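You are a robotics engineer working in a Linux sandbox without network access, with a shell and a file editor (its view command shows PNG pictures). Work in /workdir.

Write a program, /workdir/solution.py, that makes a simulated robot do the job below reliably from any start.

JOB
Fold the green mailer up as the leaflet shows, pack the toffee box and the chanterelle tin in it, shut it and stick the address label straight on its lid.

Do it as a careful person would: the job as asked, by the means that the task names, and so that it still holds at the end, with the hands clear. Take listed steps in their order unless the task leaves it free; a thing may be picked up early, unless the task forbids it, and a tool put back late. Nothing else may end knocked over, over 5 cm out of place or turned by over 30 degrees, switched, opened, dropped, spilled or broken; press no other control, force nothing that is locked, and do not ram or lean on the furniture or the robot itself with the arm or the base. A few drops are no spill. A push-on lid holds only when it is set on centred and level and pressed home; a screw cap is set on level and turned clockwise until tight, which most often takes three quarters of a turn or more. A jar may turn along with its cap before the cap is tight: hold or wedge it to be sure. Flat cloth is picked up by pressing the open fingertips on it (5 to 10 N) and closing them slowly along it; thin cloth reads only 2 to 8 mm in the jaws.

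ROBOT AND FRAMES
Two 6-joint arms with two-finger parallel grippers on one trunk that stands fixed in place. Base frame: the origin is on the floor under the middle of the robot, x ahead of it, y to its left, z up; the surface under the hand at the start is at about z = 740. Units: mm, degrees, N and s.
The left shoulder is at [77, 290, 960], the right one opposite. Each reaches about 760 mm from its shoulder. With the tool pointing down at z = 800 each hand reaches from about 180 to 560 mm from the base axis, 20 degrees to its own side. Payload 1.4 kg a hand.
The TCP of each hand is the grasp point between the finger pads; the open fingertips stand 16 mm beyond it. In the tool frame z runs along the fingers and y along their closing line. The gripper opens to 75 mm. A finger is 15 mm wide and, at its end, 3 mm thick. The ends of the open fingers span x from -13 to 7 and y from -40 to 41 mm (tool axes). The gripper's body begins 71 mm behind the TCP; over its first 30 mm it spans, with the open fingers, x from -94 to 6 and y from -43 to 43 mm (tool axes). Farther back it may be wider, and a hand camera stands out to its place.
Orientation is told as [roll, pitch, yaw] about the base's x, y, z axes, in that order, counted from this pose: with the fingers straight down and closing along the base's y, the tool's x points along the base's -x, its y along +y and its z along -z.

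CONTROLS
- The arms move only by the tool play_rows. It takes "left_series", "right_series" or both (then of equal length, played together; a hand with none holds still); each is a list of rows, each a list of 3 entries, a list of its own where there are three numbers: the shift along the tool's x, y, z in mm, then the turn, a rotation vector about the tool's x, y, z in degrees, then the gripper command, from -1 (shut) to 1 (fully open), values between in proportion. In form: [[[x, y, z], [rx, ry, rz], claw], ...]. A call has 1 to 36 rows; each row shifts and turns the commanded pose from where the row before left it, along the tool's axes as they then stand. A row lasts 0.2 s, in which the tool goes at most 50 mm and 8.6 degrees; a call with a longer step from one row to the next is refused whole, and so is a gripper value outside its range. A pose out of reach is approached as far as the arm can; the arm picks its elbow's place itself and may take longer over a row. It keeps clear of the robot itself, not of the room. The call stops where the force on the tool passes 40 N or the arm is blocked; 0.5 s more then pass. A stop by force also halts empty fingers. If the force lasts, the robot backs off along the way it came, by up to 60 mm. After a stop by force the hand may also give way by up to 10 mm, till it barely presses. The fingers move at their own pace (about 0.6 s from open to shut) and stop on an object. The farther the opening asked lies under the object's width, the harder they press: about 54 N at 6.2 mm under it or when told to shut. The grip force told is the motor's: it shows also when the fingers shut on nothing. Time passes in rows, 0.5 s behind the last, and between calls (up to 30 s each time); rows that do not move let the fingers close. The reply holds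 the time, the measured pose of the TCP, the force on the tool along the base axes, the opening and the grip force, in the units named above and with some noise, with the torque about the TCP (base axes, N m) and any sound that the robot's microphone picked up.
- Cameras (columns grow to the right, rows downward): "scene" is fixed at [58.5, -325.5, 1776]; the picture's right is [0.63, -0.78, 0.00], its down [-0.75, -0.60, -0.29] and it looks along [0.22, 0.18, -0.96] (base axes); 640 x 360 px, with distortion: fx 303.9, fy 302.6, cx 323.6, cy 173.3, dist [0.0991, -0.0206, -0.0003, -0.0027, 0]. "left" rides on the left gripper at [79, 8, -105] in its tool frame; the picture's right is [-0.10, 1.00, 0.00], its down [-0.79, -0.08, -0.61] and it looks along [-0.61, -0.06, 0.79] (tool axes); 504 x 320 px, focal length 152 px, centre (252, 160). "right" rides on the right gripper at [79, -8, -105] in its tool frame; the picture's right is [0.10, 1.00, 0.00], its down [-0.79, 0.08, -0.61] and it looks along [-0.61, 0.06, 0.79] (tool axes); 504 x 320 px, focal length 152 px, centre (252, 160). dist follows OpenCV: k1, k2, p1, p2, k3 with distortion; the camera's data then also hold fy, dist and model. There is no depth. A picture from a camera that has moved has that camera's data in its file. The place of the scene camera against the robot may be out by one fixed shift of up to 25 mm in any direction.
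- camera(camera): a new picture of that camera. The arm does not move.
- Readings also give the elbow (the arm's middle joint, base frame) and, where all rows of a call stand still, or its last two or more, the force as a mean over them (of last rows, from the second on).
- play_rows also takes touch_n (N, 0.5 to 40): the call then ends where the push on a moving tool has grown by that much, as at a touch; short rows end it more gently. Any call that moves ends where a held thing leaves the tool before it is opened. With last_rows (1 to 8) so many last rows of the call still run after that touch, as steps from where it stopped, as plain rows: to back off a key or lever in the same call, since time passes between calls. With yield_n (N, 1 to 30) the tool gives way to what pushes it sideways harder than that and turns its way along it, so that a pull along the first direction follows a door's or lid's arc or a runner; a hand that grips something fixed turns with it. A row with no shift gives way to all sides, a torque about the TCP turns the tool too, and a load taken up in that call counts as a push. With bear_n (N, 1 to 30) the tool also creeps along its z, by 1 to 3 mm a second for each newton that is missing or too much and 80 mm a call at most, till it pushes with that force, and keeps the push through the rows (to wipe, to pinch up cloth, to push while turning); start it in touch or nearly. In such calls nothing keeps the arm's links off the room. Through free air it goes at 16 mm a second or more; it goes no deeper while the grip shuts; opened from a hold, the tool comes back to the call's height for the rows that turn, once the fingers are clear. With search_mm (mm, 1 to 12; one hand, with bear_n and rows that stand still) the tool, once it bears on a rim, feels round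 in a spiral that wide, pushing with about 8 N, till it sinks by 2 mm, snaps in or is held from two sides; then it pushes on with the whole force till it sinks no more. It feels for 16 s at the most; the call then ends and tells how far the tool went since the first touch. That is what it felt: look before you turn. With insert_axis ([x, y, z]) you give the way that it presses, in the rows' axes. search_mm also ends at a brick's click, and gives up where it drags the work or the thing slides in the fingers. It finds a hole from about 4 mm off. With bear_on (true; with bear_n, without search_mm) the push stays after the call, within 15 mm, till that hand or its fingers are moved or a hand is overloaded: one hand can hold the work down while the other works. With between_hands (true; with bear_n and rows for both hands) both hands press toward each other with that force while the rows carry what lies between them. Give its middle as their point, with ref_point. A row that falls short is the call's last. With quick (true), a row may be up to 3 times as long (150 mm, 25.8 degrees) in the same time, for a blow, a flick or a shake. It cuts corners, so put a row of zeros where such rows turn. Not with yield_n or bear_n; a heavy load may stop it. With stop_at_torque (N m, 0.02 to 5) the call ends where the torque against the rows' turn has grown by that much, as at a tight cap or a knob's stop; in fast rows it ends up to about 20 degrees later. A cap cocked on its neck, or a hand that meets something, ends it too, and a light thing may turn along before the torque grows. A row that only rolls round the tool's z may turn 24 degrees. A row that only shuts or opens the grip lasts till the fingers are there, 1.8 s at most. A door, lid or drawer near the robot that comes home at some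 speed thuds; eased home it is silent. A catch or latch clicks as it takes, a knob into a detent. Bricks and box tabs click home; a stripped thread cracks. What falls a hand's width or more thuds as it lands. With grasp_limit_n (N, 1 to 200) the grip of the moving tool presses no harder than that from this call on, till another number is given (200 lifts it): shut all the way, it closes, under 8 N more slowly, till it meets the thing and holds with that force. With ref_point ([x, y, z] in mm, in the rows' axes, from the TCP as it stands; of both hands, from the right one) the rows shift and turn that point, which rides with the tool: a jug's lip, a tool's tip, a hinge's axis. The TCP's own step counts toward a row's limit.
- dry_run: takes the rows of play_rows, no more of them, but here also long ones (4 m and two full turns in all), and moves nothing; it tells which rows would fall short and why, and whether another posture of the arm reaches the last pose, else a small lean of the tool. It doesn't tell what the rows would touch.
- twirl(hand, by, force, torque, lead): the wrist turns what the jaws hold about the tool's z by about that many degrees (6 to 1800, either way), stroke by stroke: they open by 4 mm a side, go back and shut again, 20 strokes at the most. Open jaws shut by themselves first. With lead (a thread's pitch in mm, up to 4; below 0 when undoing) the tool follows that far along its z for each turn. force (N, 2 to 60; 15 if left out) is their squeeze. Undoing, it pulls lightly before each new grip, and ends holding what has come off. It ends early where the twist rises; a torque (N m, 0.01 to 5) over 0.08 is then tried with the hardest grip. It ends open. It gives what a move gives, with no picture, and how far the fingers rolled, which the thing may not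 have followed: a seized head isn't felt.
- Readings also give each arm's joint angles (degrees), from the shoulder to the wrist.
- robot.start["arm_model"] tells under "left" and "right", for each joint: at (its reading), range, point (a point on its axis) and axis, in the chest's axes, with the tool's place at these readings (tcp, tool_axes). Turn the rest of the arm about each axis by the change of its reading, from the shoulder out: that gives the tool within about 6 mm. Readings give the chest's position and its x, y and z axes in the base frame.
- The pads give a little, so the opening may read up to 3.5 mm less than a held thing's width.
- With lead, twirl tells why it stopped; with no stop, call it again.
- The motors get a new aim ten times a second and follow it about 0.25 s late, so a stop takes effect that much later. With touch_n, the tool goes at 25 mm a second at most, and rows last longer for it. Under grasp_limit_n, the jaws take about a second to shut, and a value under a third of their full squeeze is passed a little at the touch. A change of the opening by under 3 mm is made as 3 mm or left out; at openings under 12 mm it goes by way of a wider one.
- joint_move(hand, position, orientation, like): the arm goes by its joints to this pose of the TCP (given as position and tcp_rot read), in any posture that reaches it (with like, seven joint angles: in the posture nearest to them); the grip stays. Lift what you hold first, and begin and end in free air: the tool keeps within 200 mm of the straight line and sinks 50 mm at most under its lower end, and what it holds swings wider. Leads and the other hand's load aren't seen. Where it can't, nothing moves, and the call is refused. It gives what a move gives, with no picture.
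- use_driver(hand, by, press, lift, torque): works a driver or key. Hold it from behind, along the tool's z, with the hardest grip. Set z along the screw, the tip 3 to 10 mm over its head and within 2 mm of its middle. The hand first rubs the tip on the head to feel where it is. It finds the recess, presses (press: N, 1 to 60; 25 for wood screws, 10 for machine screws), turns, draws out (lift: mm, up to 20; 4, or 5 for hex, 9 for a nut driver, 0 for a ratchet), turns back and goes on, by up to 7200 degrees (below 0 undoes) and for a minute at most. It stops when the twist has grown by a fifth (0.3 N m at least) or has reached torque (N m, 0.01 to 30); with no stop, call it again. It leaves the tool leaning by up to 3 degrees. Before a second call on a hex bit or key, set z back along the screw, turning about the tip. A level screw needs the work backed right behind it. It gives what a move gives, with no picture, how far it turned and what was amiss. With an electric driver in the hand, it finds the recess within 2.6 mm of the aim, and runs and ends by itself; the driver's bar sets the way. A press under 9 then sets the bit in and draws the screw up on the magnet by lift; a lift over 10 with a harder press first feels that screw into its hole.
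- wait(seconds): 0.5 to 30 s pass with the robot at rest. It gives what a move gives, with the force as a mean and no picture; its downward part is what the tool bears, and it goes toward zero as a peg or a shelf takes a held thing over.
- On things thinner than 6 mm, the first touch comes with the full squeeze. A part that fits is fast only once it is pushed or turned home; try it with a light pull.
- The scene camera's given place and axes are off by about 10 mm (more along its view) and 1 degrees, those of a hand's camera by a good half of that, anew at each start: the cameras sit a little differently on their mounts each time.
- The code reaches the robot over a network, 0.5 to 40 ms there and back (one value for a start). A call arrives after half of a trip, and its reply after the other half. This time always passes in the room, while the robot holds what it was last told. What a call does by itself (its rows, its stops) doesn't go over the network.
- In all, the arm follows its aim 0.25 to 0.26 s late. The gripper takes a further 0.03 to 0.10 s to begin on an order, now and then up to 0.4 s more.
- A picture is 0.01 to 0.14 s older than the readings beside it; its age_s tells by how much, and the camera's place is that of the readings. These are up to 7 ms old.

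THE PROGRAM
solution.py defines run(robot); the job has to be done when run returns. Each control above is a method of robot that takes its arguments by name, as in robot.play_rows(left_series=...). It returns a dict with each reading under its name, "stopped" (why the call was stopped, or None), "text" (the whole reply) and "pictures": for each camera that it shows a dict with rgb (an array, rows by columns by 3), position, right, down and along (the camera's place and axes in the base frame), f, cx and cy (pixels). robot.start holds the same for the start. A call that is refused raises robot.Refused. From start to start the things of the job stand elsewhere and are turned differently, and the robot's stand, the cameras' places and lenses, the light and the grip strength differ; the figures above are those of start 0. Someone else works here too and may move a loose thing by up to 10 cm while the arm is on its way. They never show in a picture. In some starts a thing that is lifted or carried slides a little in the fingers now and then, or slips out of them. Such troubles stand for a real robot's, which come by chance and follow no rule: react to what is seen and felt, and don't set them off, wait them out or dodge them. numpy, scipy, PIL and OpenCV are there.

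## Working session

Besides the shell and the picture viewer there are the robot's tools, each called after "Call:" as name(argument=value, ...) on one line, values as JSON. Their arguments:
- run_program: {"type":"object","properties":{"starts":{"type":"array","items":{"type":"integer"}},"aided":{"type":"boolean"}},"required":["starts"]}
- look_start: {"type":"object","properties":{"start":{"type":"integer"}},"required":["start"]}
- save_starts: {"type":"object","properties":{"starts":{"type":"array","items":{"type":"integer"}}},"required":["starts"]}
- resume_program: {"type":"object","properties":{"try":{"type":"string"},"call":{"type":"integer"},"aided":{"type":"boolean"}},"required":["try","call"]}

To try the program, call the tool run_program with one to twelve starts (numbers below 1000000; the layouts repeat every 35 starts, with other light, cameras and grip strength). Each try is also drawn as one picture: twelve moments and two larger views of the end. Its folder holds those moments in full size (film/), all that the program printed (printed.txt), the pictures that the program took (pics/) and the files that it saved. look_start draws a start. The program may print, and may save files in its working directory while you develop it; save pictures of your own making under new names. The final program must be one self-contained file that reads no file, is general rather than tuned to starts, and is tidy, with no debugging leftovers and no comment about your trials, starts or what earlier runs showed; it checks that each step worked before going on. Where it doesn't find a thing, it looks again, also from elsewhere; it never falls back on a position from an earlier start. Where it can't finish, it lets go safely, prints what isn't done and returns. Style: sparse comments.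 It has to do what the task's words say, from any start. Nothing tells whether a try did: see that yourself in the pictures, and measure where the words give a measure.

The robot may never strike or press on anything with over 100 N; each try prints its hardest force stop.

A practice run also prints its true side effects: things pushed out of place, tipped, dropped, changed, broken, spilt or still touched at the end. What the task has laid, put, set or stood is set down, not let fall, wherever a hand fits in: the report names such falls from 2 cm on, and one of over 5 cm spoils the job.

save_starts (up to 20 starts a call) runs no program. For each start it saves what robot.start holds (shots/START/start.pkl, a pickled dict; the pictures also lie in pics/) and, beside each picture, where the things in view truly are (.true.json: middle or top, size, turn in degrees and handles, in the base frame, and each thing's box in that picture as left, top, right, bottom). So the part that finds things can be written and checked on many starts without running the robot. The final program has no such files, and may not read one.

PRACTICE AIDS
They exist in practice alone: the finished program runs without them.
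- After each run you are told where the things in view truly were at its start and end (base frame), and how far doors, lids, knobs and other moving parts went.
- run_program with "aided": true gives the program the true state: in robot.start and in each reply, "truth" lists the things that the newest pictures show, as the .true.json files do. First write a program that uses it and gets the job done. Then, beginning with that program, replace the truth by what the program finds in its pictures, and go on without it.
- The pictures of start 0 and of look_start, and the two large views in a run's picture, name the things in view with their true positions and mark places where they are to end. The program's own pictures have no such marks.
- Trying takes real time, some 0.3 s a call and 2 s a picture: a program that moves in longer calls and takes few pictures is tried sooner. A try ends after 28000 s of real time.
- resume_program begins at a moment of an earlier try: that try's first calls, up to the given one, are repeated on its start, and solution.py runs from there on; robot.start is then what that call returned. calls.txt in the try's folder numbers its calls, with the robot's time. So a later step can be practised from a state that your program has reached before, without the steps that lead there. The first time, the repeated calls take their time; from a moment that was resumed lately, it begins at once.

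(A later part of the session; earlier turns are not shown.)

View /tmp/all.png

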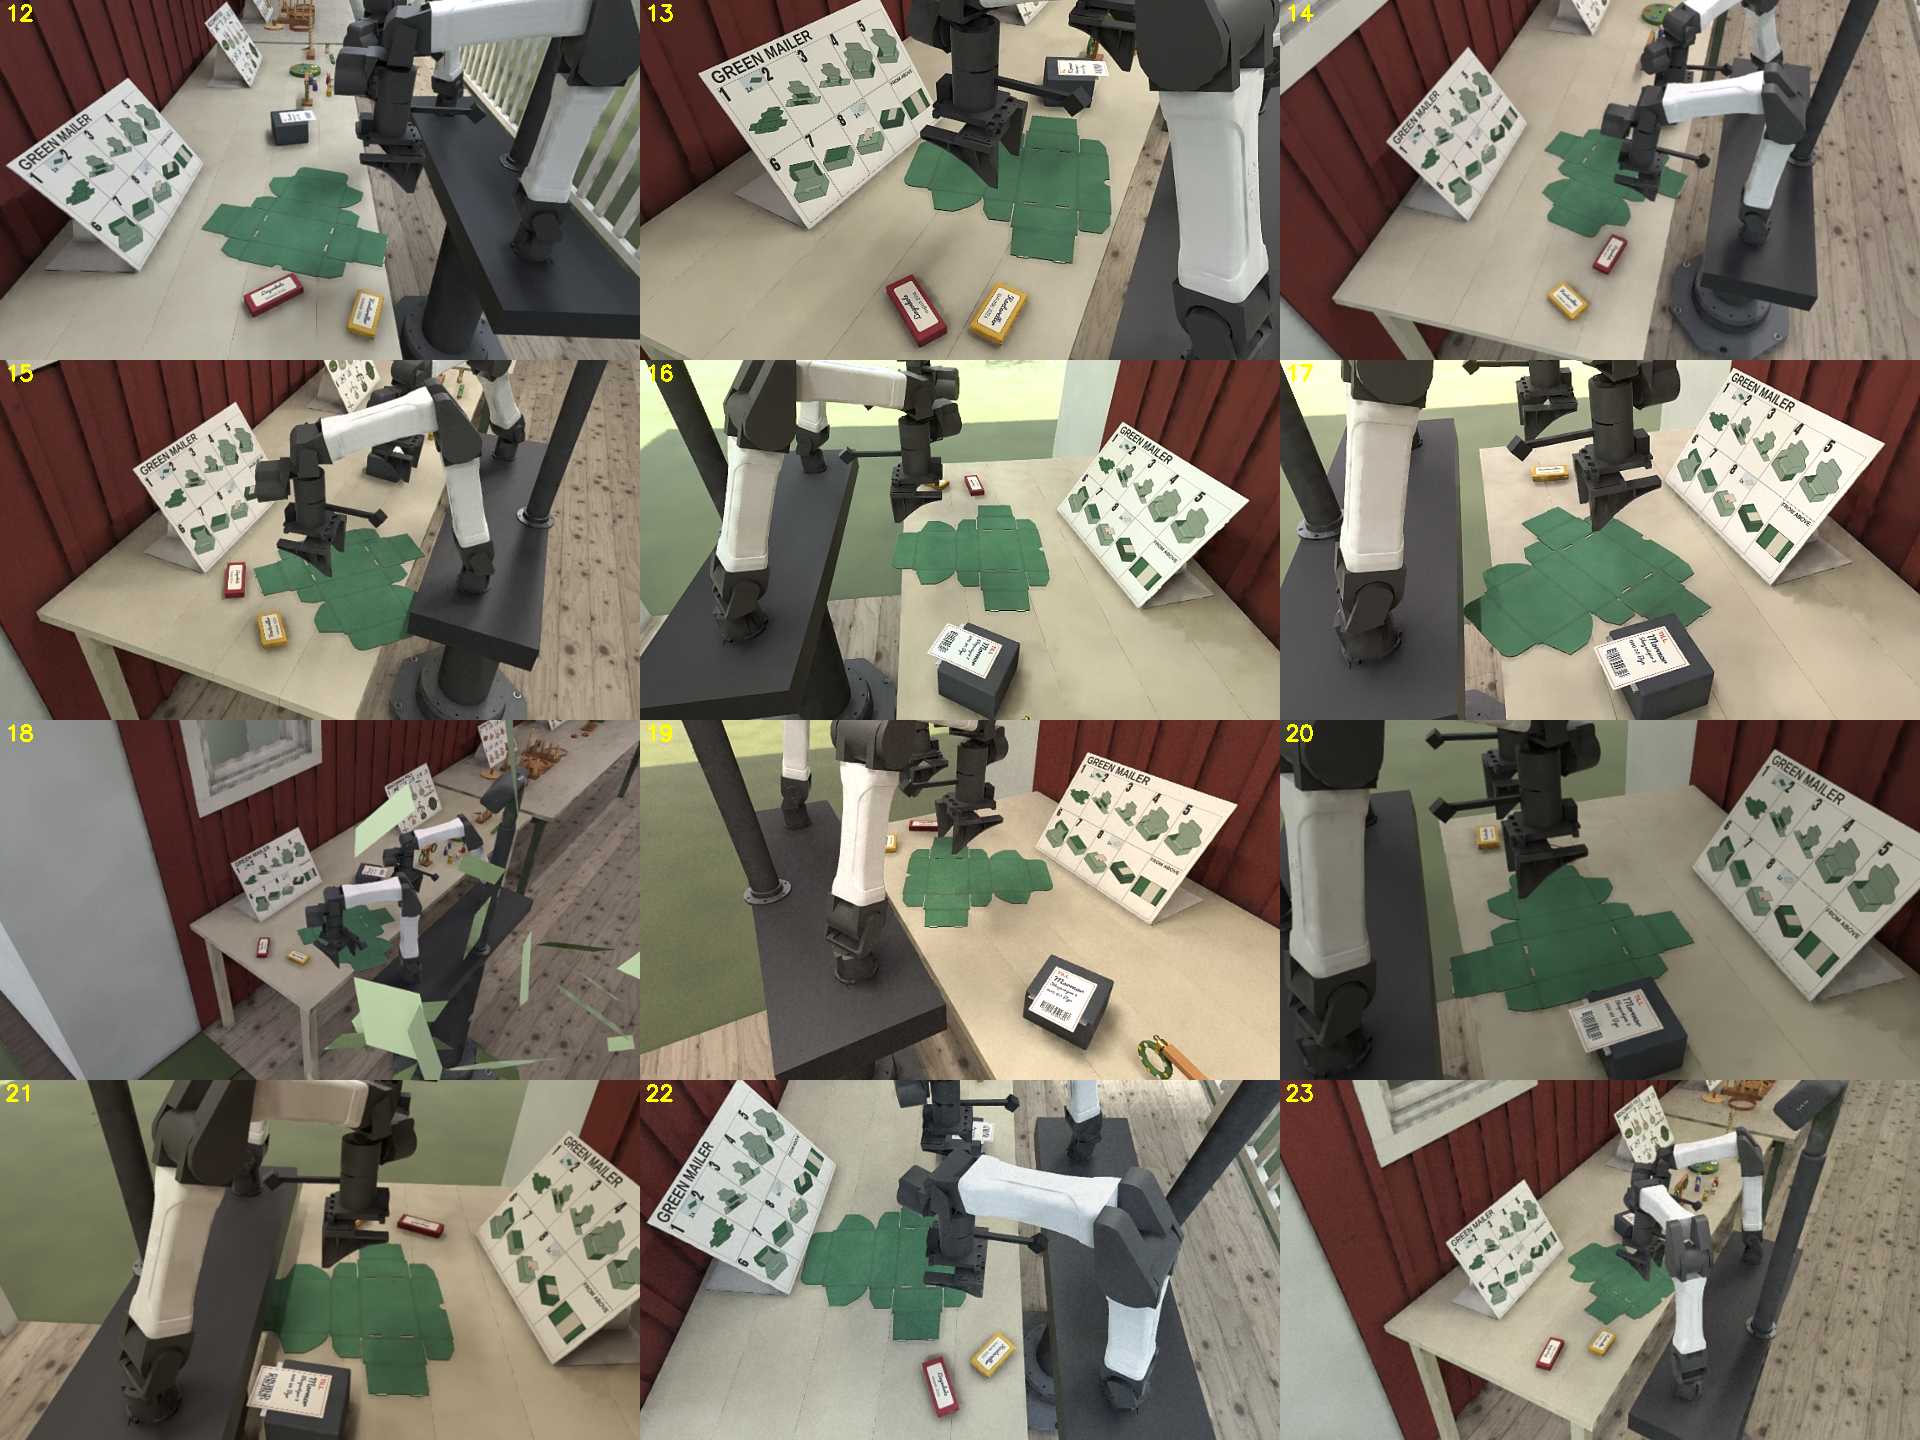

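```bash
cd /workdir; cat > solution.py <<'E'
import numpy as np, pickle, os, time
from scipy.spatial.transform import Rotation as Rot
R0=np.diag([-1.,1,-1])
def rpy(r): return Rot.from_euler('xyz',r,degrees=True).as_matrix()@R0
def run(robot):
    print(os.getcwd(), os.listdir('.'), [m for m in dir(robot) if not m.startswith('_')])
    st=robot.start
    if 'truth' in st: print(st['truth'])
    last=st
    def go(h,p,r,g=1,**kw):
        nonlocal last
        p0=np.array(last[h+'_position']);Ra=rpy(last[h+'_tcp_rot']);Rb=rpy(r)
        rv=Rot.from_matrix(Ra.T@Rb).as_rotvec(degrees=True)
        n=int(max(np.linalg.norm(np.array(p)-p0)/30,np.linalg.norm(rv)/7))+1
        rows=[];R=Ra
        for i in range(n):
            rows.append([list(R.T@(np.array(p)-p0)/n),list(rv/n),g])
            R=R@Rot.from_rotvec(rv/n,degrees=True).as_matrix()
        last=robot.play_rows(**{h+'_series':rows},**kw)
        print('GO',p,r,'\n',last['text'],list(last.keys()),list(last['pictures']))
    go('left',[300,350,1000],[0,0,0])
    go('right',[480,-60,960],[0,-40,0],-1)
    robot.camera(camera='right')
    go('right',[560,-60,980],[0,-50,0],-1)
    r=robot.camera(camera='right')
    print(r['text'])
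    for i in range(3):
        r=robot.play_rows(right_series=[[[0,0,0],[0,0,0],-1]]*2); print(r['right_position'],r['right_tcp_rot'])
    for i in range(3):
        r=robot.play_rows(right_series=[[[0,1,0],[0,0,0],-1]]*2); print(r['right_position'],r['right_tcp_rot'])
    r=robot.dry_run(right_series=[[[0,0,500],[0,0,0],-1]]); print(r)
    robot.camera(camera='scene')
E
```

```text
(no output)
```

Call:
run_program(starts=[16], aided=true)

```text
start 16: the program ran to its end; ended at 10 s after 13 calls; force stops 0; side effects: none; picture: runs/004_start16/film.png
truly, at the start (base frame, mm): green mailer middle [571.0, 8.0, 741.0], turned 84.0 degrees; toffee box middle [544.0, 350.0, 749.0], turned 96.0 degrees; green mailer inside top [567.0, 9.0, 743.0], turned 84.0 degrees; chanterelle tin middle [412.0, 383.0, 749.0], turned 139.0 degrees; address label middle [437.0, -359.0, 815.0], turned -123.0 degrees; green mailer left lid wing middle [388.0, -79.0, 741.0], turned to 0.0 degrees (shut 90.0, open 0.0); green mailer right lid wing middle [409.0, 129.0, 741.0], turned to 0.0 degrees (shut 90.0, open 0.0); green mailer tuck flap middle [318.0, 33.0, 741.0], turned to -0.0 degrees (shut 90.0, open 0.0); green mailer lid middle [399.0, 25.0, 741.0], turned to -0.0 degrees (shut 90.0, open 0.0); green mailer left back ear middle [474.0, -98.0, 741.0], turned to 0.0 degrees (shut 90.0, open 0.0); green mailer right back ear middle [497.0, 131.0, 741.0], turned to 0.0 degrees (shut 90.0, open 0.0); green mailer back wall middle [484.0, 17.0, 741.0], turned to -0.0 degrees (shut 90.0, open 0.0); green mailer left outer wall middle [559.0, -115.0, 741.0], turned to -0.0 degrees (shut 90.0, open 0.0); green mailer left wall top middle [556.0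, -149.0, 741.0], turned to 0.0 degrees (shut 90.0, open 0.0); green mailer right wall top middle [586.0, 165.0, 741.0], turned to 0.0 degrees (shut 90.0, open 0.0); green mailer right inner wall middle [589.0, 199.0, 741.0], turned to 0.0 degrees (shut 90.0, open 0.0)
truly, at the end (base frame, mm): green mailer middle [571.0, 8.0, 741.0], turned 84.0 degrees; toffee box middle [544.0, 350.0, 749.0], turned 96.0 degrees; green mailer inside top [567.0, 9.0, 743.0], turned 84.0 degrees; chanterelle tin middle [412.0, 383.0, 749.0], turned 139.0 degrees; address label middle [437.0, -359.0, 815.0], turned -123.0 degrees; green mailer left outer wall middle [559.0, -115.0, 741.0], turned to -0.0 degrees (shut 90.0, open 0.0); green mailer left wall top middle [556.0, -149.0, 741.0], turned to 0.0 degrees (shut 90.0, open 0.0); green mailer left back ear middle [474.0, -98.0, 741.0], turned to 0.0 degrees (shut 90.0, open 0.0); green mailer left front ear middle [645.0, -114.0, 741.0], turned to -0.0 degrees (shut 90.0, open 0.0); green mailer back wall middle [484.0, 17.0, 741.0], turned to -0.0 degrees (shut 90.0, open 0.0); green mailer front wall middle [657.0, 0.0, 741.0], turned to 0.0 degrees (shut 90.0, open 0.0); green mailer left inner wall middle [552.0, -182.0, 741.0], turned to 0.0 degrees (shut 90.0, open 0.0); green mailer left lid wing middle [388.0, -79.0, 741.0], turned to 0.0 degrees (shut 90.0, open 0.0); green mailer lid middle [399.0, 25.0, 741.0], turned to -0.0 degrees (shut 90.0, open 0.0); green mailer right outer wall middle [583.0, 132.0, 741.0], turned to -0.0 degrees (shut 90.0, open 0.0); green mailer right back ear middle [497.0, 131.0, 741.0], turned to 0.0 degrees (shut 90.0, open 0.0)
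truly, parts that move: green mailer left lid wing turns from 90 (shut) to 0 (open) degrees: 0 at the start, 0 to 0 on the way, 0 at the end; green mailer right lid wing turns from 90 (shut) to 0 (open) degrees: 0 at the start, 0 to 0 on the way, 0 at the end; green mailer tuck flap turns from 90 (shut) to 0 (open) degrees: -0 at the start, -0 to -0 on the way, -0 at the end; green mailer lid turns from 90 (shut) to 0 (open) degrees: -0 at the start, -0 to -0 on the way, -0 at the end; green mailer left back ear turns from 90 (shut) to 0 (open) degrees: 0 at the start, 0 to 0 on the way, 0 at the end; green mailer right back ear turns from 90 (shut) to 0 (open) degrees: 0 at the start, 0 to 0 on the way, 0 at the end; green mailer back wall turns from 90 (shut) to 0 (open) degrees: -0 at the start, -0 to -0 on the way, -0 at the end; green mailer left outer wall turns from 90 (shut) to 0 (open) degrees: -0 at the start, -0 to -0 on the way, -0 at the end
2.0, 383.0, 749.0], 'size': [90.0, 52.0, 18.0], 'yaw': 139.0, 'tilt': 0, 'foot_top_z': [740.0, 758.0]}, {'name': 'address label', 'centre': [437.0, -359.0, 815.0], 'size': [76.0, 114.0, 0.0], 'yaw': -123.0, 'tilt': 0, 'foot_top_z': [814.0, 816.0]}, {'name': 'green mailer left outer wall', 'centre': [559.0, -115.0, 741.0], 'moves': 'turns', 'axis': [-1.0, 0.1, 0.0], 'pivot': [562.0, -85.0, 741.0], 'now': -0.0, 'shut_open': [90.0, 0.0]}, {'name': 'green mailer left wall top', 'centre': [556.0, -149.0, 741.0], 'moves': 'turns', 'axis': [-1.0, 0.1, 0.0], 'pivot': [556.0, -145.0, 741.0], 'now': 0.0, 'shut_open': [90.0, 0.0]}, {'name': 'green mailer left back ear', 'centre': [474.0, -98.0, 741.0], 'handles': [[476.0, -118.0, 741.0]], 'moves': 'turns', 'axis': [-1.0, 0.1, 0.0], 'pivot': [475.0, -73.0, 741.0], 'now': 0.0, 'shut_open':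 [90.0, 0.0]}, {'name': 'green mailer left front ear', 'centre': [645.0, -114.0, 741.0], 'handles': [[639.0, -133.0, 741.0]], 'moves': 'turns', 'axis': [-1.0, 0.1, 0.0], 'pivot': [649.0, -90.0, 741.0], 'now': -0.0, 'shut_open': [90.0, 0.0]}, {'name': 'green mailer back wall', 'centre': [484.0, 17.0, 741.0], 'moves': 'turns', 'axis': [0.1, 1.0, 0.0], 'pivot': [515.0, 14.0, 741.0], 'now': -0.0, 'shut_open': [90.0, 0.0]}, {'name': 'green mailer front wall', 'centre': [657.0, 0.0, 741.0], 'moves': 'turns', 'axis': [-0.1, -1.0, 0.0], 'pivot': [627.0, 3.0, 741.0], 'now': 0.0, 'shut_open': [90.0, 0.0]}, {'name': 'green mailer left inner wall', 'centre': [552.0, -182.0, 741.0], 'handles': [[550.0, -204.0, 741.0]], 'moves': 'turns', 'axis': [-1.0, 0.1, 0.0], 'pivot': [555.0, -152.0, 741.0], 'now': 0.0, 'shut_open': [90.0, 0.0]}, {'name': 'green mailer left lid wing', 'centre': [388.0, -79.0, 741.0], 'handles': [[375.0, -99.0, 741.0]], 'moves': 'turns', 'axis': [-1.0, 0.1, 0.0], 'pivot': [393.0, -57.0, 741.0], 'now': 0.0, 'shut_open': [90.0, 0.0]}, {'name': 'green mailer lid', 'centre': [399.0, 25.0, 741.0], 'moves': 'turns', 'axis': [0.1, 1.0, 0.0], 'pivot': [454.0, 20.0, 741.0], 'now': -0.0, 'shut_open': [90.0, 0.0]}, {'name': 'green mailer right outer wall', 'centre': [583.0, 132.0, 741.0], 'moves': 'turns', 'axis': [1.0, -0.1, 0.0], 'pivot': [580.0, 101.0, 741.0], 'now': -0.0, 'shut_open': [90.0, 0.0]}, {'name': 'green mailer right back ear', 'centre': [497.0, 131.0, 741.0], 'handles': [[502.0, 150.0, 741.0]], 'moves': 'turns', 'axis': [1.0, -0.1, 0.0], 'pivot': [492.0, 106.0, 741.0], 'now': 0.0, 'shut_open': [90.0, 0.0]}], 'pictures': {}}
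```

```bash
cd /workdir; ls -R runs/004_start16; cut -c1-600 runs/004_start16/printed.txt | head -90; cat runs/004_start16/calls.txt | cut -c1-200
```

```text
runs/004_start16:
calls.txt
film
film.png
pics
printed.txt
solution.py

runs/004_start16/film:
00_0s.png
01_0s.png
02_6s.png
03_6s.png
04_6s.png
05_6s.png
06_10s.png
07_10s.png
08_10s.png
09_10s.png
10_10s.png
11_10s.png

runs/004_start16/pics:
000_left.json
000_left.png
000_right.json
000_right.png
000_scene.json
000_scene.png
003_right.json
003_right.png
005_right.json
005_right.png
014_scene.json
014_scene.png
/workdir/runs/004_start16 ['.link', 'solution.py', 'printed.txt', 'pics'] ['Refused', 'start']
[{'name': 'green mailer', 'centre': [571.0, 8.0, 741.0], 'size': [186.0, 113.0, 3.0], 'yaw': 84.0, 'tilt': 0, 'foot_top_z': [740.0, 743.0]}, {'name': 'toffee box', 'centre': [544.0, 350.0, 749.0], 'size': [110.0, 45.0, 18.0], 'yaw': 96.0, 'tilt': 0, 'foot_top_z': [740.0, 758.0]}, {'name': 'green mailer inside', 'top': [567.0, 9.0, 743.0], 'size': [142.0, 86.0], 'yaw': 84.0}, {'name': 'chanterelle tin', 'centre': [412.0, 383.0, 749.0], 'size': [90.0, 52.0, 18.0], 'yaw': 139.0, 'tilt': 0, 'foot_top_z': [740.0, 758.0]}, {'name': 'address label', 'centre': [437.0, -359.0, 815.0], 'size': [76.0, 11
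GO [300, 350, 1000] [0, 0, 0] 
 clock: 1.8
left_position: [300.4, 350.9, 999.6]
left_tcp_rot: [0.4, -0.1, 0.0]
left_contact_force: [4.0, 0.5, 1.2]
left_torque: [0.04, -0.02, 0.02]
left_finger_gap: 75.0
left_grasp_force: 0.0
left_joint angles: [-9.9, 3.6, 0.0, 96.4, 79.8, 90.3, -9.9]
left_elbow: [96.0, 306.0, 1222.9]
right_position: [323.7, -83.5, 955.6]
right_tcp_rot: [0.1, -0.2, 0.2]
right_contact_force: [-0.1, -0.6, -0.3]
right_torque: [0.01, -0.02, 0.0]
right_finger_gap: 75.0
right_grasp_force: 0.0
right_joint angles: [35.2, 23.0, 0.0, 82.3, 74.5, 90.1, 34.9]
right_elbow: [160.9, -229.0, 1203.0]
left joints allow a turn about the tool's z of: [110.0, -130.0]
chest position: [0.2, 0.0, 960.1]
chest axes: [[1.0, 0.0, 0.0], [0.0, 1.0, 0.0], [0.0, 0.0, 1.0]] ['stopped', 'text', 'clock', 'left_position', 'left_tcp_rot', 'left_contact_force', 'left_torque', 'left_finger_gap', 'left_grasp_force', 'left_joint angles', 'left_elbow', 'right_position', 'right_tcp_rot', 'right_contact_force', 'right_torque', 'right_finger_gap', 'right_grasp_force', 'right_joint angles', 'right_elbow', "left joints allow a turn about the tool's z of", 'chest position', 'chest axes', 'truth', 'pictures'] []
GO [480, -60, 960] [0, -40, 0] 
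 clock: 3.6
left_position: [300.5, 350.7, 999.5]
left_tcp_rot: [0.1, -0.1, 0.2]
left_contact_force: [-2.1, 0.3, -1.4]
left_torque: [0.0, 0.0, 0.0]
left_finger_gap: 75.0
left_grasp_force: 0.1
left_joint angles: [-10.1, 3.6, 0.0, 96.4, 79.8, 90.1, -9.9]
left_elbow: [96.0, 306.0, 1222.9]
right_position: [479.4, -59.4, 961.5]
right_tcp_rot: [0.2, -39.8, -0.1]
right_contact_force: [2.3, 3.9, 1.1]
right_torque: [-0.02, 0.06, -0.08]
right_finger_gap: 0.0
right_grasp_force: 39.4
right_joint angles: [34.7, 24.3, 0.0, 84.5, 36.7, 111.3, 28.1]
right_elbow: [166.1, -227.0, 1201.0]
right joints allow a turn about the tool's z of: [90.0, -150.0]
chest position: [0.2, 0.0, 960.1]
chest axes: [[1.0, 0.0, 0.0], [0.0, 1.0, 0.0], [0.0, 0.0, 1.0]] ['stopped', 'text', 'clock', 'left_position', 'left_tcp_rot', 'left_contact_force', 'left_torque', 'left_finger_gap', 'left_grasp_force', 'left_joint angles', 'left_elbow', 'right_position', 'right_tcp_rot', 'right_contact_force', 'right_torque', 'right_finger_gap', 'right_grasp_force', 'right_joint angles', 'right_elbow', "right joints allow a turn about the tool's z of", 'chest position', 'chest axes', 'truth', 'pictures'] []
GO [560, -60, 980] [0, -50, 0] 
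 clock: 4.7
left_position: [300.5, 350.7, 999.5]
left_tcp_rot: [0.1, -0.1, 0.2]
left_contact_force: [-1.1, -0.7, -0.6]
left_torque: [0.0, -0.03, 0.01]
left_finger_gap: 75.0
left_grasp_force: 0.1
left_joint angles: [-10.1, 3.6, 0.0, 96.4, 79.8, 90.1, -9.9]
left_elbow: [96.0, 306.0, 1222.9]
right_position: [559.0, -60.9, 979.5]
right_tcp_rot: [0.2, -50.1, -0.3]
right_contact_force: [-4.6, -2.4, -1.5]
right_torque: [-0.01, 0.06, -0.02]
right_finger_gap: 0.0
right_grasp_force: 39.3
right_joint angles: [30.9, 32.2, 0.0, 74.3, 27.8, 113.1, 21.2]
right_elbow: [198.1, -218.0, 1182.9]
right joints allow a turn about the tool's z of: [90.0, -140.0]
chest position: [0.2, 0.0, 960.1]
chest axes: [[1.0, 0.0, 0.0], [0.0, 1.0, 0.0], [0.0, 0.0, 1.0]] ['stopped', 'text', 'clock', 'left_position', 'left_tcp_rot', 'left_contact_force', 'left_torque', 'left_finger_gap', 'left_grasp_force', 'left_joint angles', 'left_elbow', 'right_position', 'right_tcp_rot', 'right_contact_force', 'right_torque', 'right_finger_gap', 'right_grasp_force', 'right_joint angles', 'right_elbow', "right joints allow a turn about the tool's z of", 'chest position', 'chest axes', 'truth', 'pictures'] []
taken
[559.0, -60.9, 979.6] [0.3, -50.1, -0.3]
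[559.0, -60.9, 979.6] [0.3, -50.1, -0.3]
[559.1, -60.9, 979.7] [0.3, -50.1, -0.3]
[560.2, -59.2, 979.0] [0.2, -50.2, -0.2]
[561.2, -56.6, 979.5] [0.2, -50.4, -0.2]
[561.1, -55.3, 979.4] [0.2, -50.4, -0.1]
{'stopped': None, 'text': 'right hand would fall short: row 1 (row 1: the arm is stretched; short by 338.0 mm and 0.0 degrees; no clear posture reaches the last pose from here)', 'right hand would fall short': 'row 1 (row 1: the arm is stretched; short by 338.0 mm and 0.0 degrees; no clear posture reaches the last pose from here)', 'truth': [{'name': 'green mailer', 'centre': [571.0, 8.0, 741.0], 'size': [186.0, 113.0, 3.0], 'yaw': 84.0, 'tilt': 0, 'foot_top_z': [740.0, 743.0]}, {'name': 'toffee box', 'centre': [544.0, 350.0, 749.0], 'size': [110.0, 45.0, 18.0], 'yaw': 96.0, 'tilt': 0, 'foot_t
1 1.8 s play_rows
2 3.6 s play_rows
3 3.6 s camera
4 4.7 s play_rows
5 4.7 s camera
6 5.6 s play_rows
7 6.5 s play_rows
8 7.4 s play_rows
9 8.3 s play_rows
10 9.3 s play_rows
11 10.2 s play_rows
12 10.2 s dry_run
13 10.2 s camera
```

View /workdir/runs/004_start16/film.png

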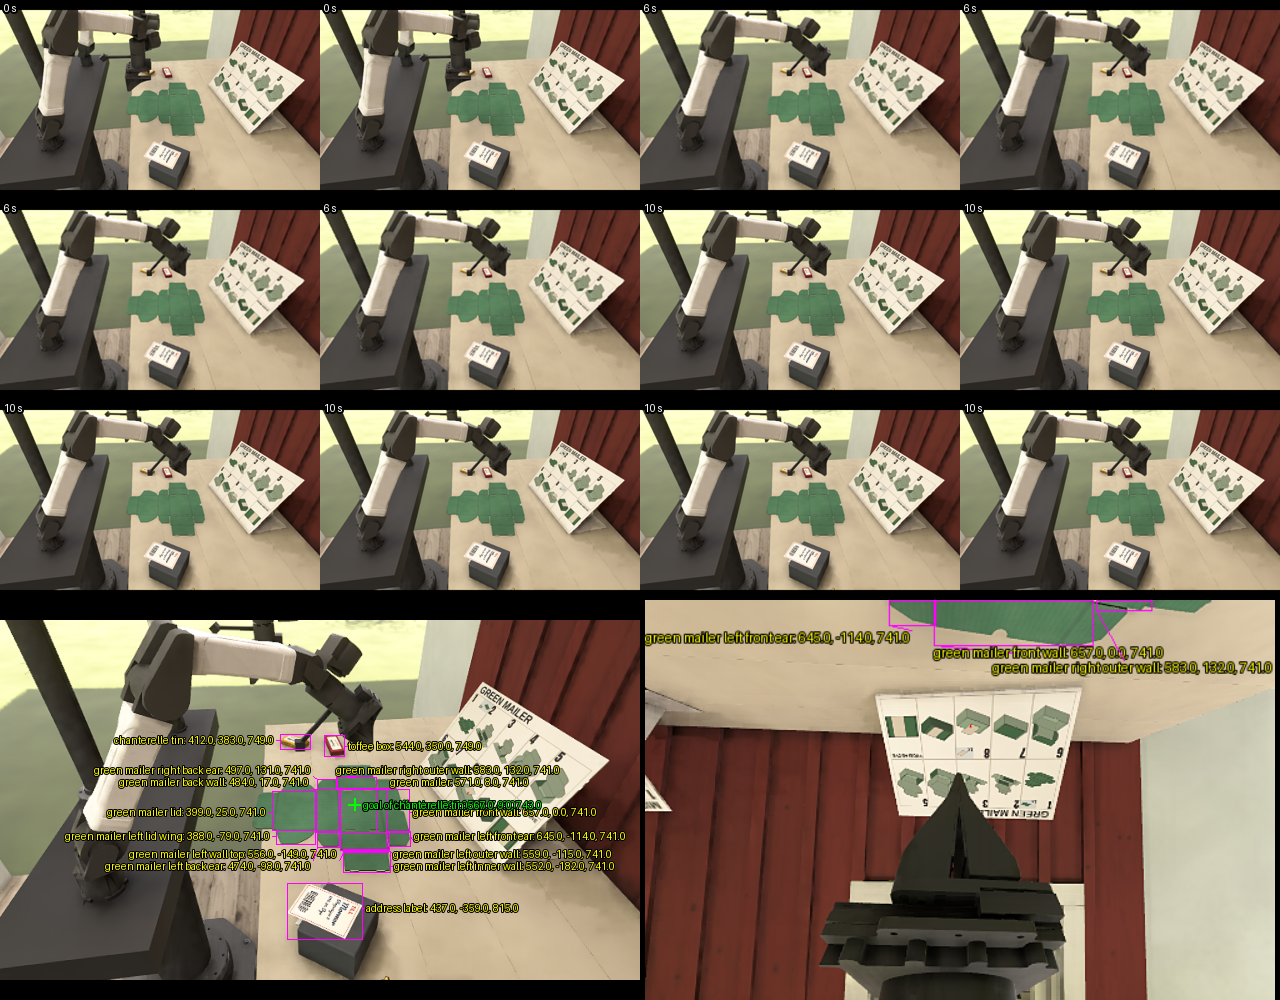

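```bash
cd /workdir; cat > /tmp/a.py <<'E'
import pickle,numpy as np,cv2
s=pickle.load(open('shots/0/start.pkl','rb'));p=s['pictures']['scene']
K=np.array([[p['f'],0,p['cx']],[0,p['fy'],p['cy']],[0,0,1]])
for px,z in [((293,60),745),((392,104),745),((428,23),980),((178,97),740),((375,265),740),((412,54),740)]:
    u=cv2.undistortPoints(np.array([[px]],float),K,p['dist'])[0,0]
    d=p['right']*u[0]+p['down']*u[1]+p['along']
    print(p['position']+d*(z-p['position'][2])/d[2])
E
python3 /tmp/a.py
cat > solution.py <<'E'
import numpy as np, pickle, os, time
from scipy.spatial.transform import Rotation as Rot
R0=np.diag([-1.,1,-1])
def rpy(r): return Rot.from_euler('xyz',r,degrees=True).as_matrix()@R0
def run(robot):
    last=robot.start
    def go(h,p,r,g=1,**kw):
        nonlocal last
        p0=np.array(last[h+'_position']);Ra=rpy(last[h+'_tcp_rot']);Rb=rpy(r)
        rv=Rot.from_matrix(Ra.T@Rb).as_rotvec(degrees=True)
        n=int(max(np.linalg.norm(np.array(p)-p0)/30,np.linalg.norm(rv)/7))+1
        rows=[];R=Ra
        for i in range(n):
            rows.append([list(R.T@(np.array(p)-p0)/n),list(rv/n),g])
            R=R@Rot.from_rotvec(rv/n,degrees=True).as_matrix()
        last=robot.play_rows(**{h+'_series':rows},**kw)
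        print(last[h+'_position'],last[h+'_tcp_rot'],last['stopped'])
    go('left',[300,350,1000],[0,0,0])
    for y in (-160,-40,80):
        go('right',[620,y,930],[0,-45,0],1)
        robot.camera(camera='right')
    for y in (80,-40,-160):
        go('right',[660,y,1010],[0,-45,0],1)
        robot.camera(camera='right')
E
```

```text
[588.12203719 255.8228916  745.        ]
[ 675.50841685 -159.32935206  745.        ]
[ 830.31340478 -120.49453105  980.        ]
[192.70011883 481.0953672  740.        ]
[ 163.91755102 -454.32945368  740.        ]
[905.37243044 -91.50420598 740.        ]
```

```bash
cd /workdir; python3 - <<'E'
s=open('solution.py').read()
i=s.index("    for y in (-160")
s=s[:i]+'''    go('right',[560,-100,950],[0,-50,12],1)
    for z,ys in ((900,(-90,-10,70,150)),(990,(180,100,20,-60))):
        for y in ys:
            go('right',[642-0.21*y+(z-745)*0.6-55,y,z],[0,-55,12],1)
            robot.camera(camera='right')
'''
s=s.replace("[300,350,1000]","[300,450,1000]")
open('solution.py','w').write(s)
E
```

```text
(no output)
```

Call:
run_program(starts=[0])

```text
start 0: the program ran to its end; ended at 12 s after 18 calls; force stops 0; side effects: none; picture: runs/005_start0/film.png
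truly, at the start (base frame, mm): green mailer middle [315.0, -50.0, 741.0], turned -88.0 degrees; toffee box middle [475.0, 174.0, 749.0], turned -153.0 degrees; green mailer inside top [319.0, -50.0, 743.0], turned -88.0 degrees; chanterelle tin middle [362.0, 327.0, 749.0], turned 1.0 degrees; address label middle [268.0, -418.0, 815.0], turned -113.0 degrees; green mailer right outer wall middle [319.0, -174.0, 741.0], turned to -0.0 degrees (shut 90.0, open 0.0); green mailer right wall top middle [320.0, -208.0, 741.0], turned to 0.0 degrees (shut 90.0, open 0.0); green mailer right back ear middle [404.0, -162.0, 741.0], turned to 0.0 degrees (shut 90.0, open 0.0); green mailer right inner wall middle [321.0, -241.0, 741.0], turned to 0.0 degrees (shut 90.0, open 0.0); green mailer left wall top middle [309.0, 108.0, 741.0], turned to 0.0 degrees (shut 90.0, open 0.0); green mailer left inner wall middle [308.0, 141.0, 741.0], turned to 0.0 degrees (shut 90.0, open 0.0); green mailer right front ear middle [233.0, -168.0, 741.0], turned to -0.0 degrees (shut 90.0, open 0.0); green mailer left outer wall middle [310.0, 74.0, 741.0], turned to -0.0 degrees (shut 90.0, open 0.0); green mailer back wall middle [402.0, -47.0, 741.0], turned to -0.0 degrees (shut 90.0, open 0.0); green mailer right lid wing middle [491.0, -149.0, 741.0], turned to 0.0 degrees (shut 90.0, open 0.0); green mailer left back ear middle [396.0, 68.0, 741.0], turned to 0.0 degrees (shut 90.0, open 0.0)
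truly, at the end (base frame, mm): green mailer middle [315.0, -50.0, 741.0], turned -88.0 degrees; toffee box middle [475.0, 174.0, 749.0], turned -153.0 degrees; green mailer inside top [319.0, -50.0, 743.0], turned -88.0 degrees; chanterelle tin middle [362.0, 327.0, 749.0], turned 1.0 degrees; address label middle [268.0, -418.0, 815.0], turned -113.0 degrees; leaflet middle [716.0, 77.0, 873.0], turned -78.0 degrees; green mailer tuck flap middle [569.0, -41.0, 741.0], turned to -0.0 degrees (shut 90.0, open 0.0); green mailer lid middle [487.0, -44.0, 741.0], turned to -0.0 degrees (shut 90.0, open 0.0); green mailer left lid wing middle [484.0, 60.0, 741.0], turned to 0.0 degrees (shut 90.0, open 0.0); green mailer right lid wing middle [491.0, -149.0, 741.0], turned to 0.0 degrees (shut 90.0, open 0.0); green mailer back wall middle [402.0, -47.0, 741.0], turned to -0.0 degrees (shut 90.0, open 0.0); green mailer left back ear middle [396.0, 68.0, 741.0], turned to 0.0 degrees (shut 90.0, open 0.0); green mailer right back ear middle [404.0, -162.0, 741.0], turned to 0.0 degrees (shut 90.0, open 0.0); green mailer left outer wall middle [310.0, 74.0, 741.0], turned to -0.0 degrees (shut 90.0, open 0.0); green mailer left inner wall middle [308.0, 141.0, 741.0], turned to 0.0 degrees (shut 90.0, open 0.0); green mailer left wall top middle [309.0, 108.0, 741.0], turned to 0.0 degrees (shut 90.0, open 0.0)
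truly, parts that move: green mailer right outer wall turns from 90 (shut) to 0 (open) degrees: -0 at the start, -0 to -0 on the way, -0 at the end; green mailer right wall top turns from 90 (shut) to 0 (open) degrees: 0 at the start, 0 to 0 on the way, 0 at the end; green mailer right back ear turns from 90 (shut) to 0 (open) degrees: 0 at the start, 0 to 0 on the way, 0 at the end; green mailer right inner wall turns from 90 (shut) to 0 (open) degrees: 0 at the start, 0 to 0 on the way, 0 at the end; green mailer left wall top turns from 90 (shut) to 0 (open) degrees: 0 at the start, 0 to 0 on the way, 0 at the end; green mailer left inner wall turns from 90 (shut) to 0 (open) degrees: 0 at the start, 0 to 0 on the way, 0 at the end; green mailer right front ear turns from 90 (shut) to 0 (open) degrees: -0 at the start, -0 to -0 on the way, -0 at the end; green mailer left outer wall turns from 90 (shut) to 0 (open) degrees: -0 at the start, -0 to -0 on the way, -0 at the end
[299.4, 450.8, 999.6] [0.5, -0.2, 0.1] None
[559.0, -99.7, 950.8] [0.3, -49.9, 11.8] None
[700.4, -91.0, 900.6] [-0.7, -55.3, 12.5] None
[681.7, -8.8, 900.0] [0.2, -55.2, 12.2] None
[676.7, 7.6, 897.9] [0.0, -55.1, 12.3] None
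[673.3, 15.8, 899.5] [0.1, -55.3, 12.2] None
[673.3, 16.7, 900.0] [0.1, -55.3, 12.3] None
[672.5, 17.6, 900.4] [0.1, -55.2, 12.3] None
[672.7, 16.8, 901.9] [0.1, -55.2, 12.2] None
[673.4, 14.4, 904.3] [0.1, -55.3, 12.1] None
```

```bash
cd /workdir; ls runs/005_start0/pics; python3 -c "
import cv2,numpy as np
a=[cv2.resize(cv2.imread(f'runs/005_start0/pics/{n}_right.png')[::-1,::-1][100:320,60:440],None,fx=4,fy=4,interpolation=cv2.INTER_CUBIC) for n in ('004','006')]
cv2.imwrite('/tmp/a.png',np.vstack(a))"
```

```text
000_left.json
000_left.png
000_right.json
000_right.png
000_scene.json
000_scene.png
005_right.json
005_right.png
007_right.json
007_right.png
009_right.json
009_right.png
011_right.json
011_right.png
013_right.json
013_right.png
015_right.json
015_right.png
017_right.json
017_right.png
020_right.json
020_right.png[ WARN:0@0.033] global loadsave.cpp:275 findDecoder imread_('runs/005_start0/pics/004_right.png'): can't open/read file: check file path/integrity
Traceback (most recent call last):
  File "<string>", line 3, in <module>
    a=[cv2.resize(cv2.imread(f'runs/005_start0/pics/{n}_right.png')[::-1,::-1][100:320,60:440],None,fx=4,fy=4,interpolation=cv2.INTER_CUBIC) for n in ('004','006')]
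                  ~~~~~~~~~~~~~~~~~~~~~~~~~~~~~~~~~~~~~~~~~~~~~~~~~^^^^^^^^^^^
TypeError: 'NoneType' object is not subscriptable
```

View /tmp/a.png

```text
The path /tmp/a.png does not exist. Please provide a valid path.
```

```bash
cd /workdir; python3 -c "
import cv2,numpy as np
a=[cv2.resize(cv2.imread(f'runs/005_start0/pics/{n}_right.png')[::-1,::-1][70:290,30:440],None,fx=4,fy=4,interpolation=cv2.INTER_CUBIC) for n in ('005','020')]
cv2.imwrite('/tmp/a.png',np.vstack(a))"
```

```text
(no output)
```

View /tmp/a.png

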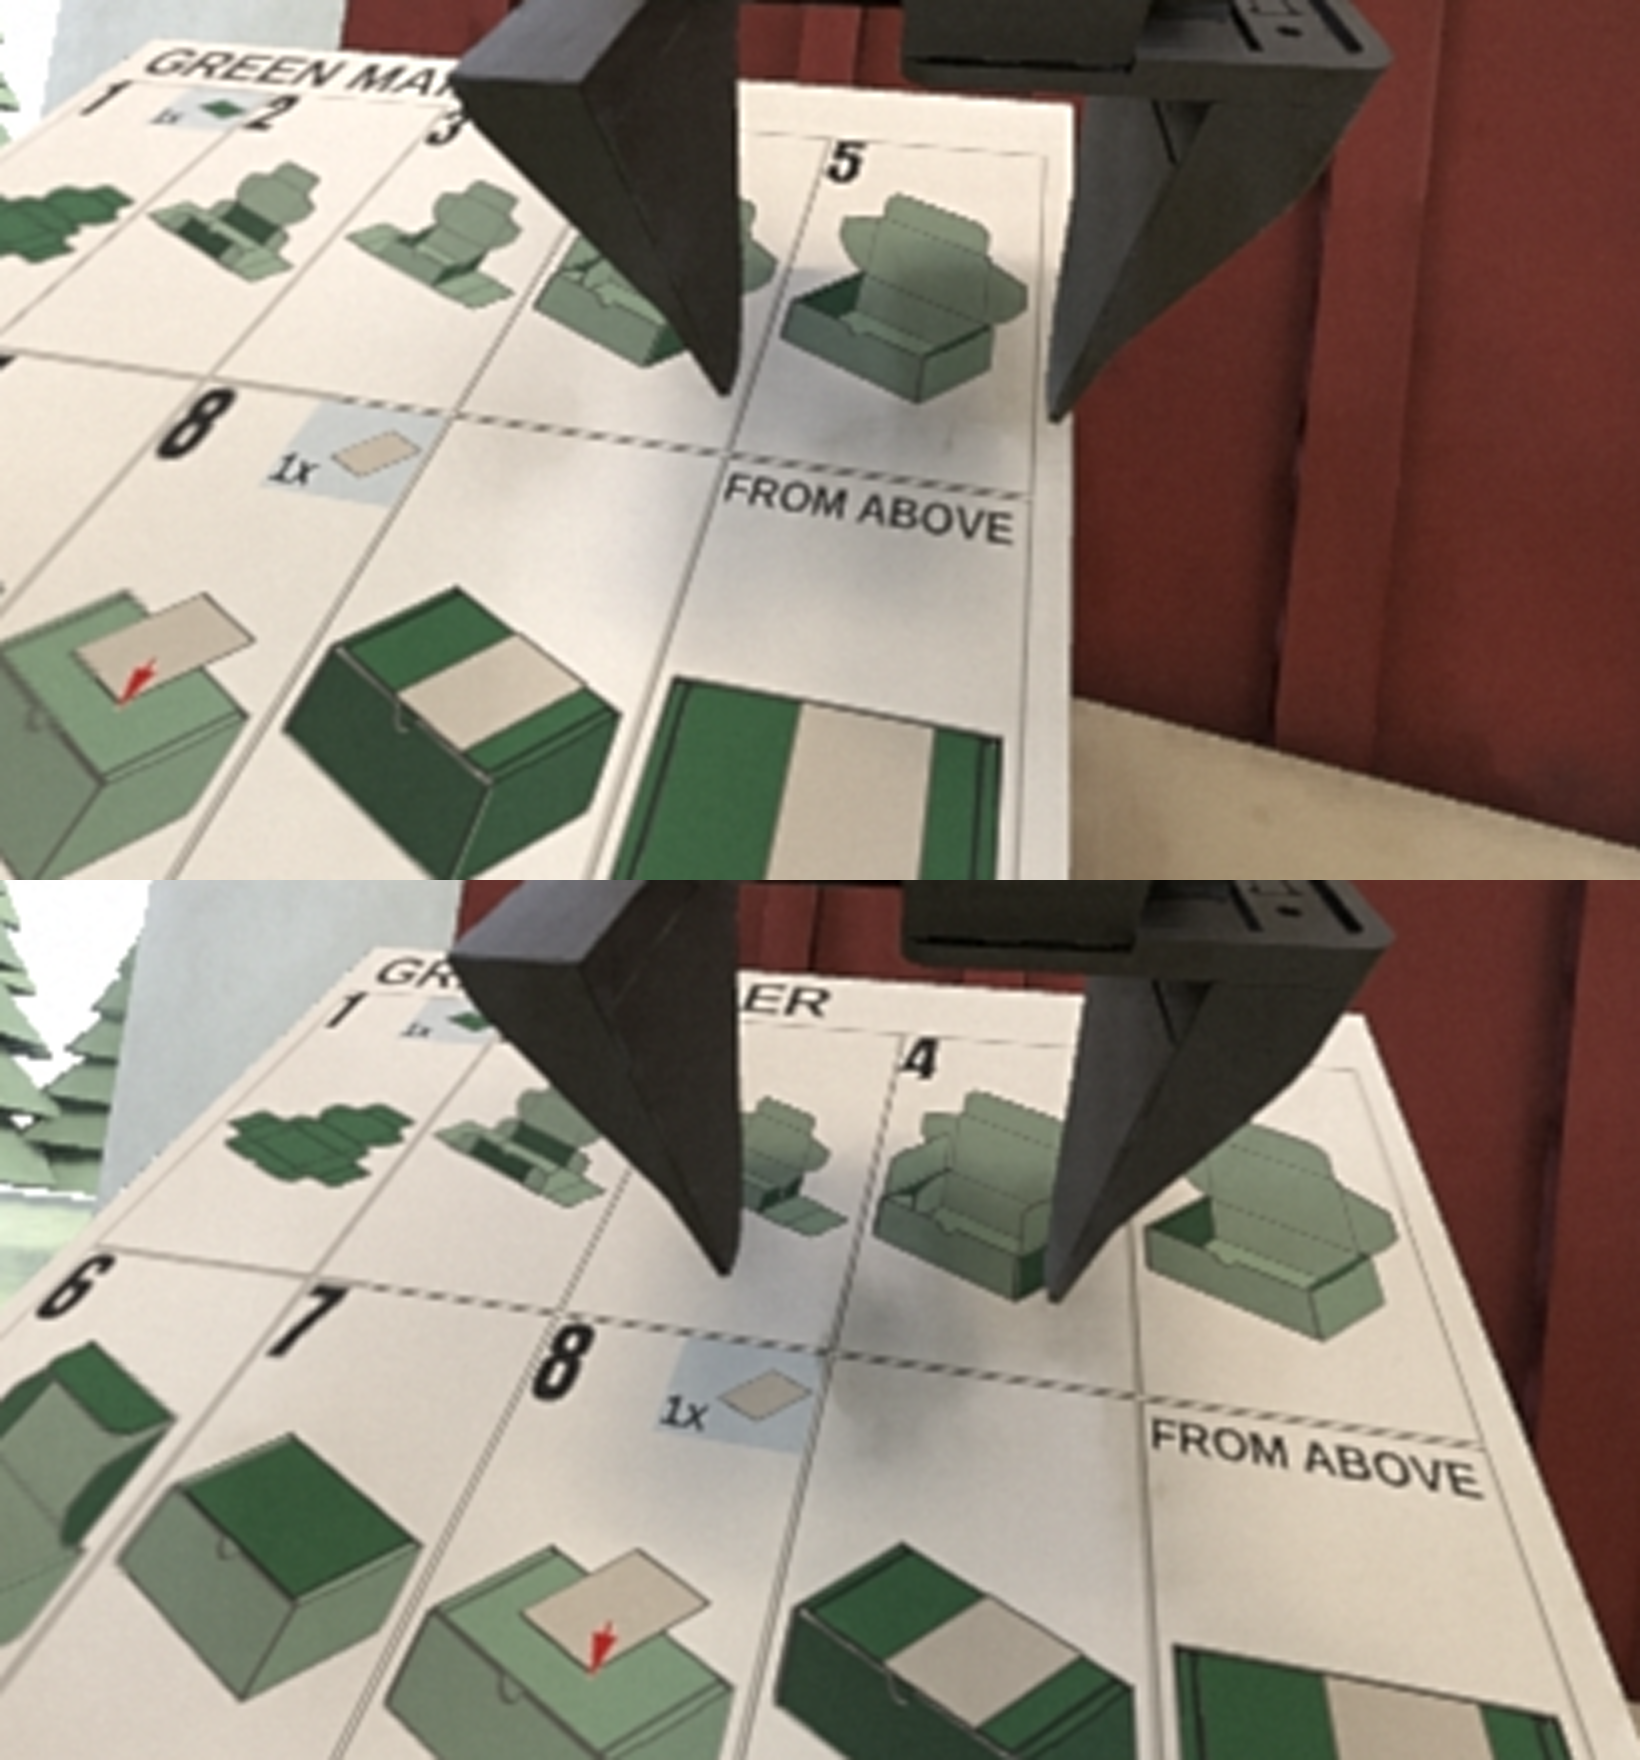

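```bash
cd /workdir; python3 - <<'E'
s=open('solution.py').read()
i=s.index("    go('left',[300,450")
s=s[:i]+'''    def P(y,z,d=45): return [642-0.21*y+(z-745)*0.6-d,y,z]
    go('right',[560,-130,950],[0,-50,12],1)
    for y,z in ((-110,830),(-110,860)):
        go('right',P(y,z,30),[0,-70,12],1)
        robot.camera(camera='right')
    go('right',[350,-300,950],[0,0,0],1)
    go('left',[520,200,980],[0,-55,12],1)
    for y,z in ((220,880),(200,1000),(120,1000),(60,1000)):
        go('left',P(y,z),[0,-70,12],1)
        robot.camera(camera='left')
'''
open('solution.py','w').write(s)
E
```

```text
(no output)
```

Call:
run_program(starts=[0])

```text
start 0: the program ran to its end; ended at 16 s after 15 calls; force stops 0; side effects: none; picture: runs/006_start0/film.png
truly, at the start (base frame, mm): green mailer middle [315.0, -50.0, 741.0], turned -88.0 degrees; toffee box middle [475.0, 174.0, 749.0], turned -153.0 degrees; green mailer inside top [319.0, -50.0, 743.0], turned -88.0 degrees; chanterelle tin middle [362.0, 327.0, 749.0], turned 1.0 degrees; address label middle [268.0, -418.0, 815.0], turned -113.0 degrees; green mailer right outer wall middle [319.0, -174.0, 741.0], turned to -0.0 degrees (shut 90.0, open 0.0); green mailer right wall top middle [320.0, -208.0, 741.0], turned to 0.0 degrees (shut 90.0, open 0.0); green mailer right back ear middle [404.0, -162.0, 741.0], turned to 0.0 degrees (shut 90.0, open 0.0); green mailer right inner wall middle [321.0, -241.0, 741.0], turned to 0.0 degrees (shut 90.0, open 0.0); green mailer left wall top middle [309.0, 108.0, 741.0], turned to 0.0 degrees (shut 90.0, open 0.0); green mailer left inner wall middle [308.0, 141.0, 741.0], turned to 0.0 degrees (shut 90.0, open 0.0); green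 mailer right front ear middle [233.0, -168.0, 741.0], turned to -0.0 degrees (shut 90.0, open 0.0); green mailer left outer wall middle [310.0, 74.0, 741.0], turned to -0.0 degrees (shut 90.0, open 0.0); green mailer back wall middle [402.0, -47.0, 741.0], turned to -0.0 degrees (shut 90.0, open 0.0); green mailer right lid wing middle [491.0, -149.0, 741.0], turned to 0.0 degrees (shut 90.0, open 0.0); green mailer left back ear middle [396.0, 68.0, 741.0], turned to 0.0 degrees (shut 90.0, open 0.0)
truly, at the end (base frame, mm): green mailer middle [315.0, -50.0, 741.0], turned -88.0 degrees; toffee box middle [475.0, 174.0, 749.0], turned -153.0 degrees; green mailer inside top [319.0, -50.0, 743.0], turned -88.0 degrees; chanterelle tin middle [362.0, 327.0, 749.0], turned 1.0 degrees; address label middle [268.0, -418.0, 815.0], turned -113.0 degrees; leaflet middle [718.0, 78.0, 873.0], turned -78.0 degrees; green mailer right inner wall middle [321.0, -241.0, 741.0], turned to 0.0 degrees (shut 90.0, open 0.0); label feeder middle [292.0, -429.0, 777.0], turned -113.0 degrees; green mailer right wall top middle [320.0, -208.0, 741.0], turned to 0.0 degrees (shut 90.0, open 0.0); green mailer right outer wall middle [319.0, -174.0, 741.0], turned to -0.0 degrees (shut 90.0, open 0.0); green mailer right back ear middle [404.0, -162.0, 741.0], turned to 0.0 degrees (shut 90.0, open 0.0); green mailer right front ear middle [233.0, -168.0, 741.0], turned to -0.0 degrees (shut 90.0, open 0.0); green mailer right lid wing middle [491.0, -149.0, 741.0], turned to 0.0 degrees (shut 90.0, open 0.0); flower wreath middle [360.0, -573.0, 818.0], turned -90.0 degrees; green mailer back wall middle [402.0, -47.0, 741.0], turned to -0.0 degrees (shut 90.0, open 0.0); green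 mailer tuck flap middle [569.0, -41.0, 741.0], turned to -0.0 degrees (shut 90.0, open 0.0)
truly, parts that move: green mailer right outer wall turns from 90 (shut) to 0 (open) degrees: -0 at the start, -0 to -0 on the way, -0 at the end; green mailer right wall top turns from 90 (shut) to 0 (open) degrees: 0 at the start, 0 to 0 on the way, 0 at the end; green mailer right back ear turns from 90 (shut) to 0 (open) degrees: 0 at the start, 0 to 0 on the way, 0 at the end; green mailer right inner wall turns from 90 (shut) to 0 (open) degrees: 0 at the start, 0 to 0 on the way, 0 at the end; green mailer left wall top turns from 90 (shut) to 0 (open) degrees: 0 at the start, 0 to 0 on the way, 0 at the end; green mailer left inner wall turns from 90 (shut) to 0 (open) degrees: 0 at the start, 0 to 0 on the way, 0 at the end; green mailer right front ear turns from 90 (shut) to 0 (open) degrees: -0 at the start, -0 to -0 on the way, -0 at the end; green mailer left outer wall turns from 90 (shut) to 0 (open) degrees: -0 at the start, -0 to -0 on the way, -0 at the end
[558.8, -130.1, 950.4] [0.0, -49.8, 11.9] None
[686.7, -109.1, 831.3] [0.1, -70.0, 11.8] None
[704.6, -110.2, 858.4] [0.1, -70.1, 11.7] None
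[351.7, -302.7, 950.0] [-0.1, -0.3, 0.5] None
[519.3, 200.4, 980.1] [0.0, -54.9, 12.1] None
[631.9, 219.6, 880.0] [0.3, -69.9, 11.9] None
[708.2, 200.0, 1000.7] [-0.6, -70.3, 12.2] None
[724.9, 119.8, 999.1] [0.6, -70.2, 11.2] None
[728.1, 106.4, 1000.6] [-0.2, -69.9, 12.2] None
```

```bash
cd /workdir; python3 -c "
import cv2,numpy as np,glob,json
d=sorted(glob.glob('runs/*'))[-1]
fs=[f for f in sorted(glob.glob(d+'/pics/*.png')) if '000' not in f]
print(fs)
a=[cv2.resize(cv2.imread(f)[::-1,::-1][60:320,60:440],None,fx=2.4,fy=2.4,interpolation=cv2.INTER_CUBIC) for f in fs]
cv2.imwrite('/tmp/a.png',np.vstack([np.hstack(a[i:i+2]) for i in (0,2,4)]))"
```

```text
['runs/006_start0/pics/003_right.png', 'runs/006_start0/pics/005_right.png', 'runs/006_start0/pics/010_left.png', 'runs/006_start0/pics/013_left.png', 'runs/006_start0/pics/015_left.png', 'runs/006_start0/pics/017_left.png']
```

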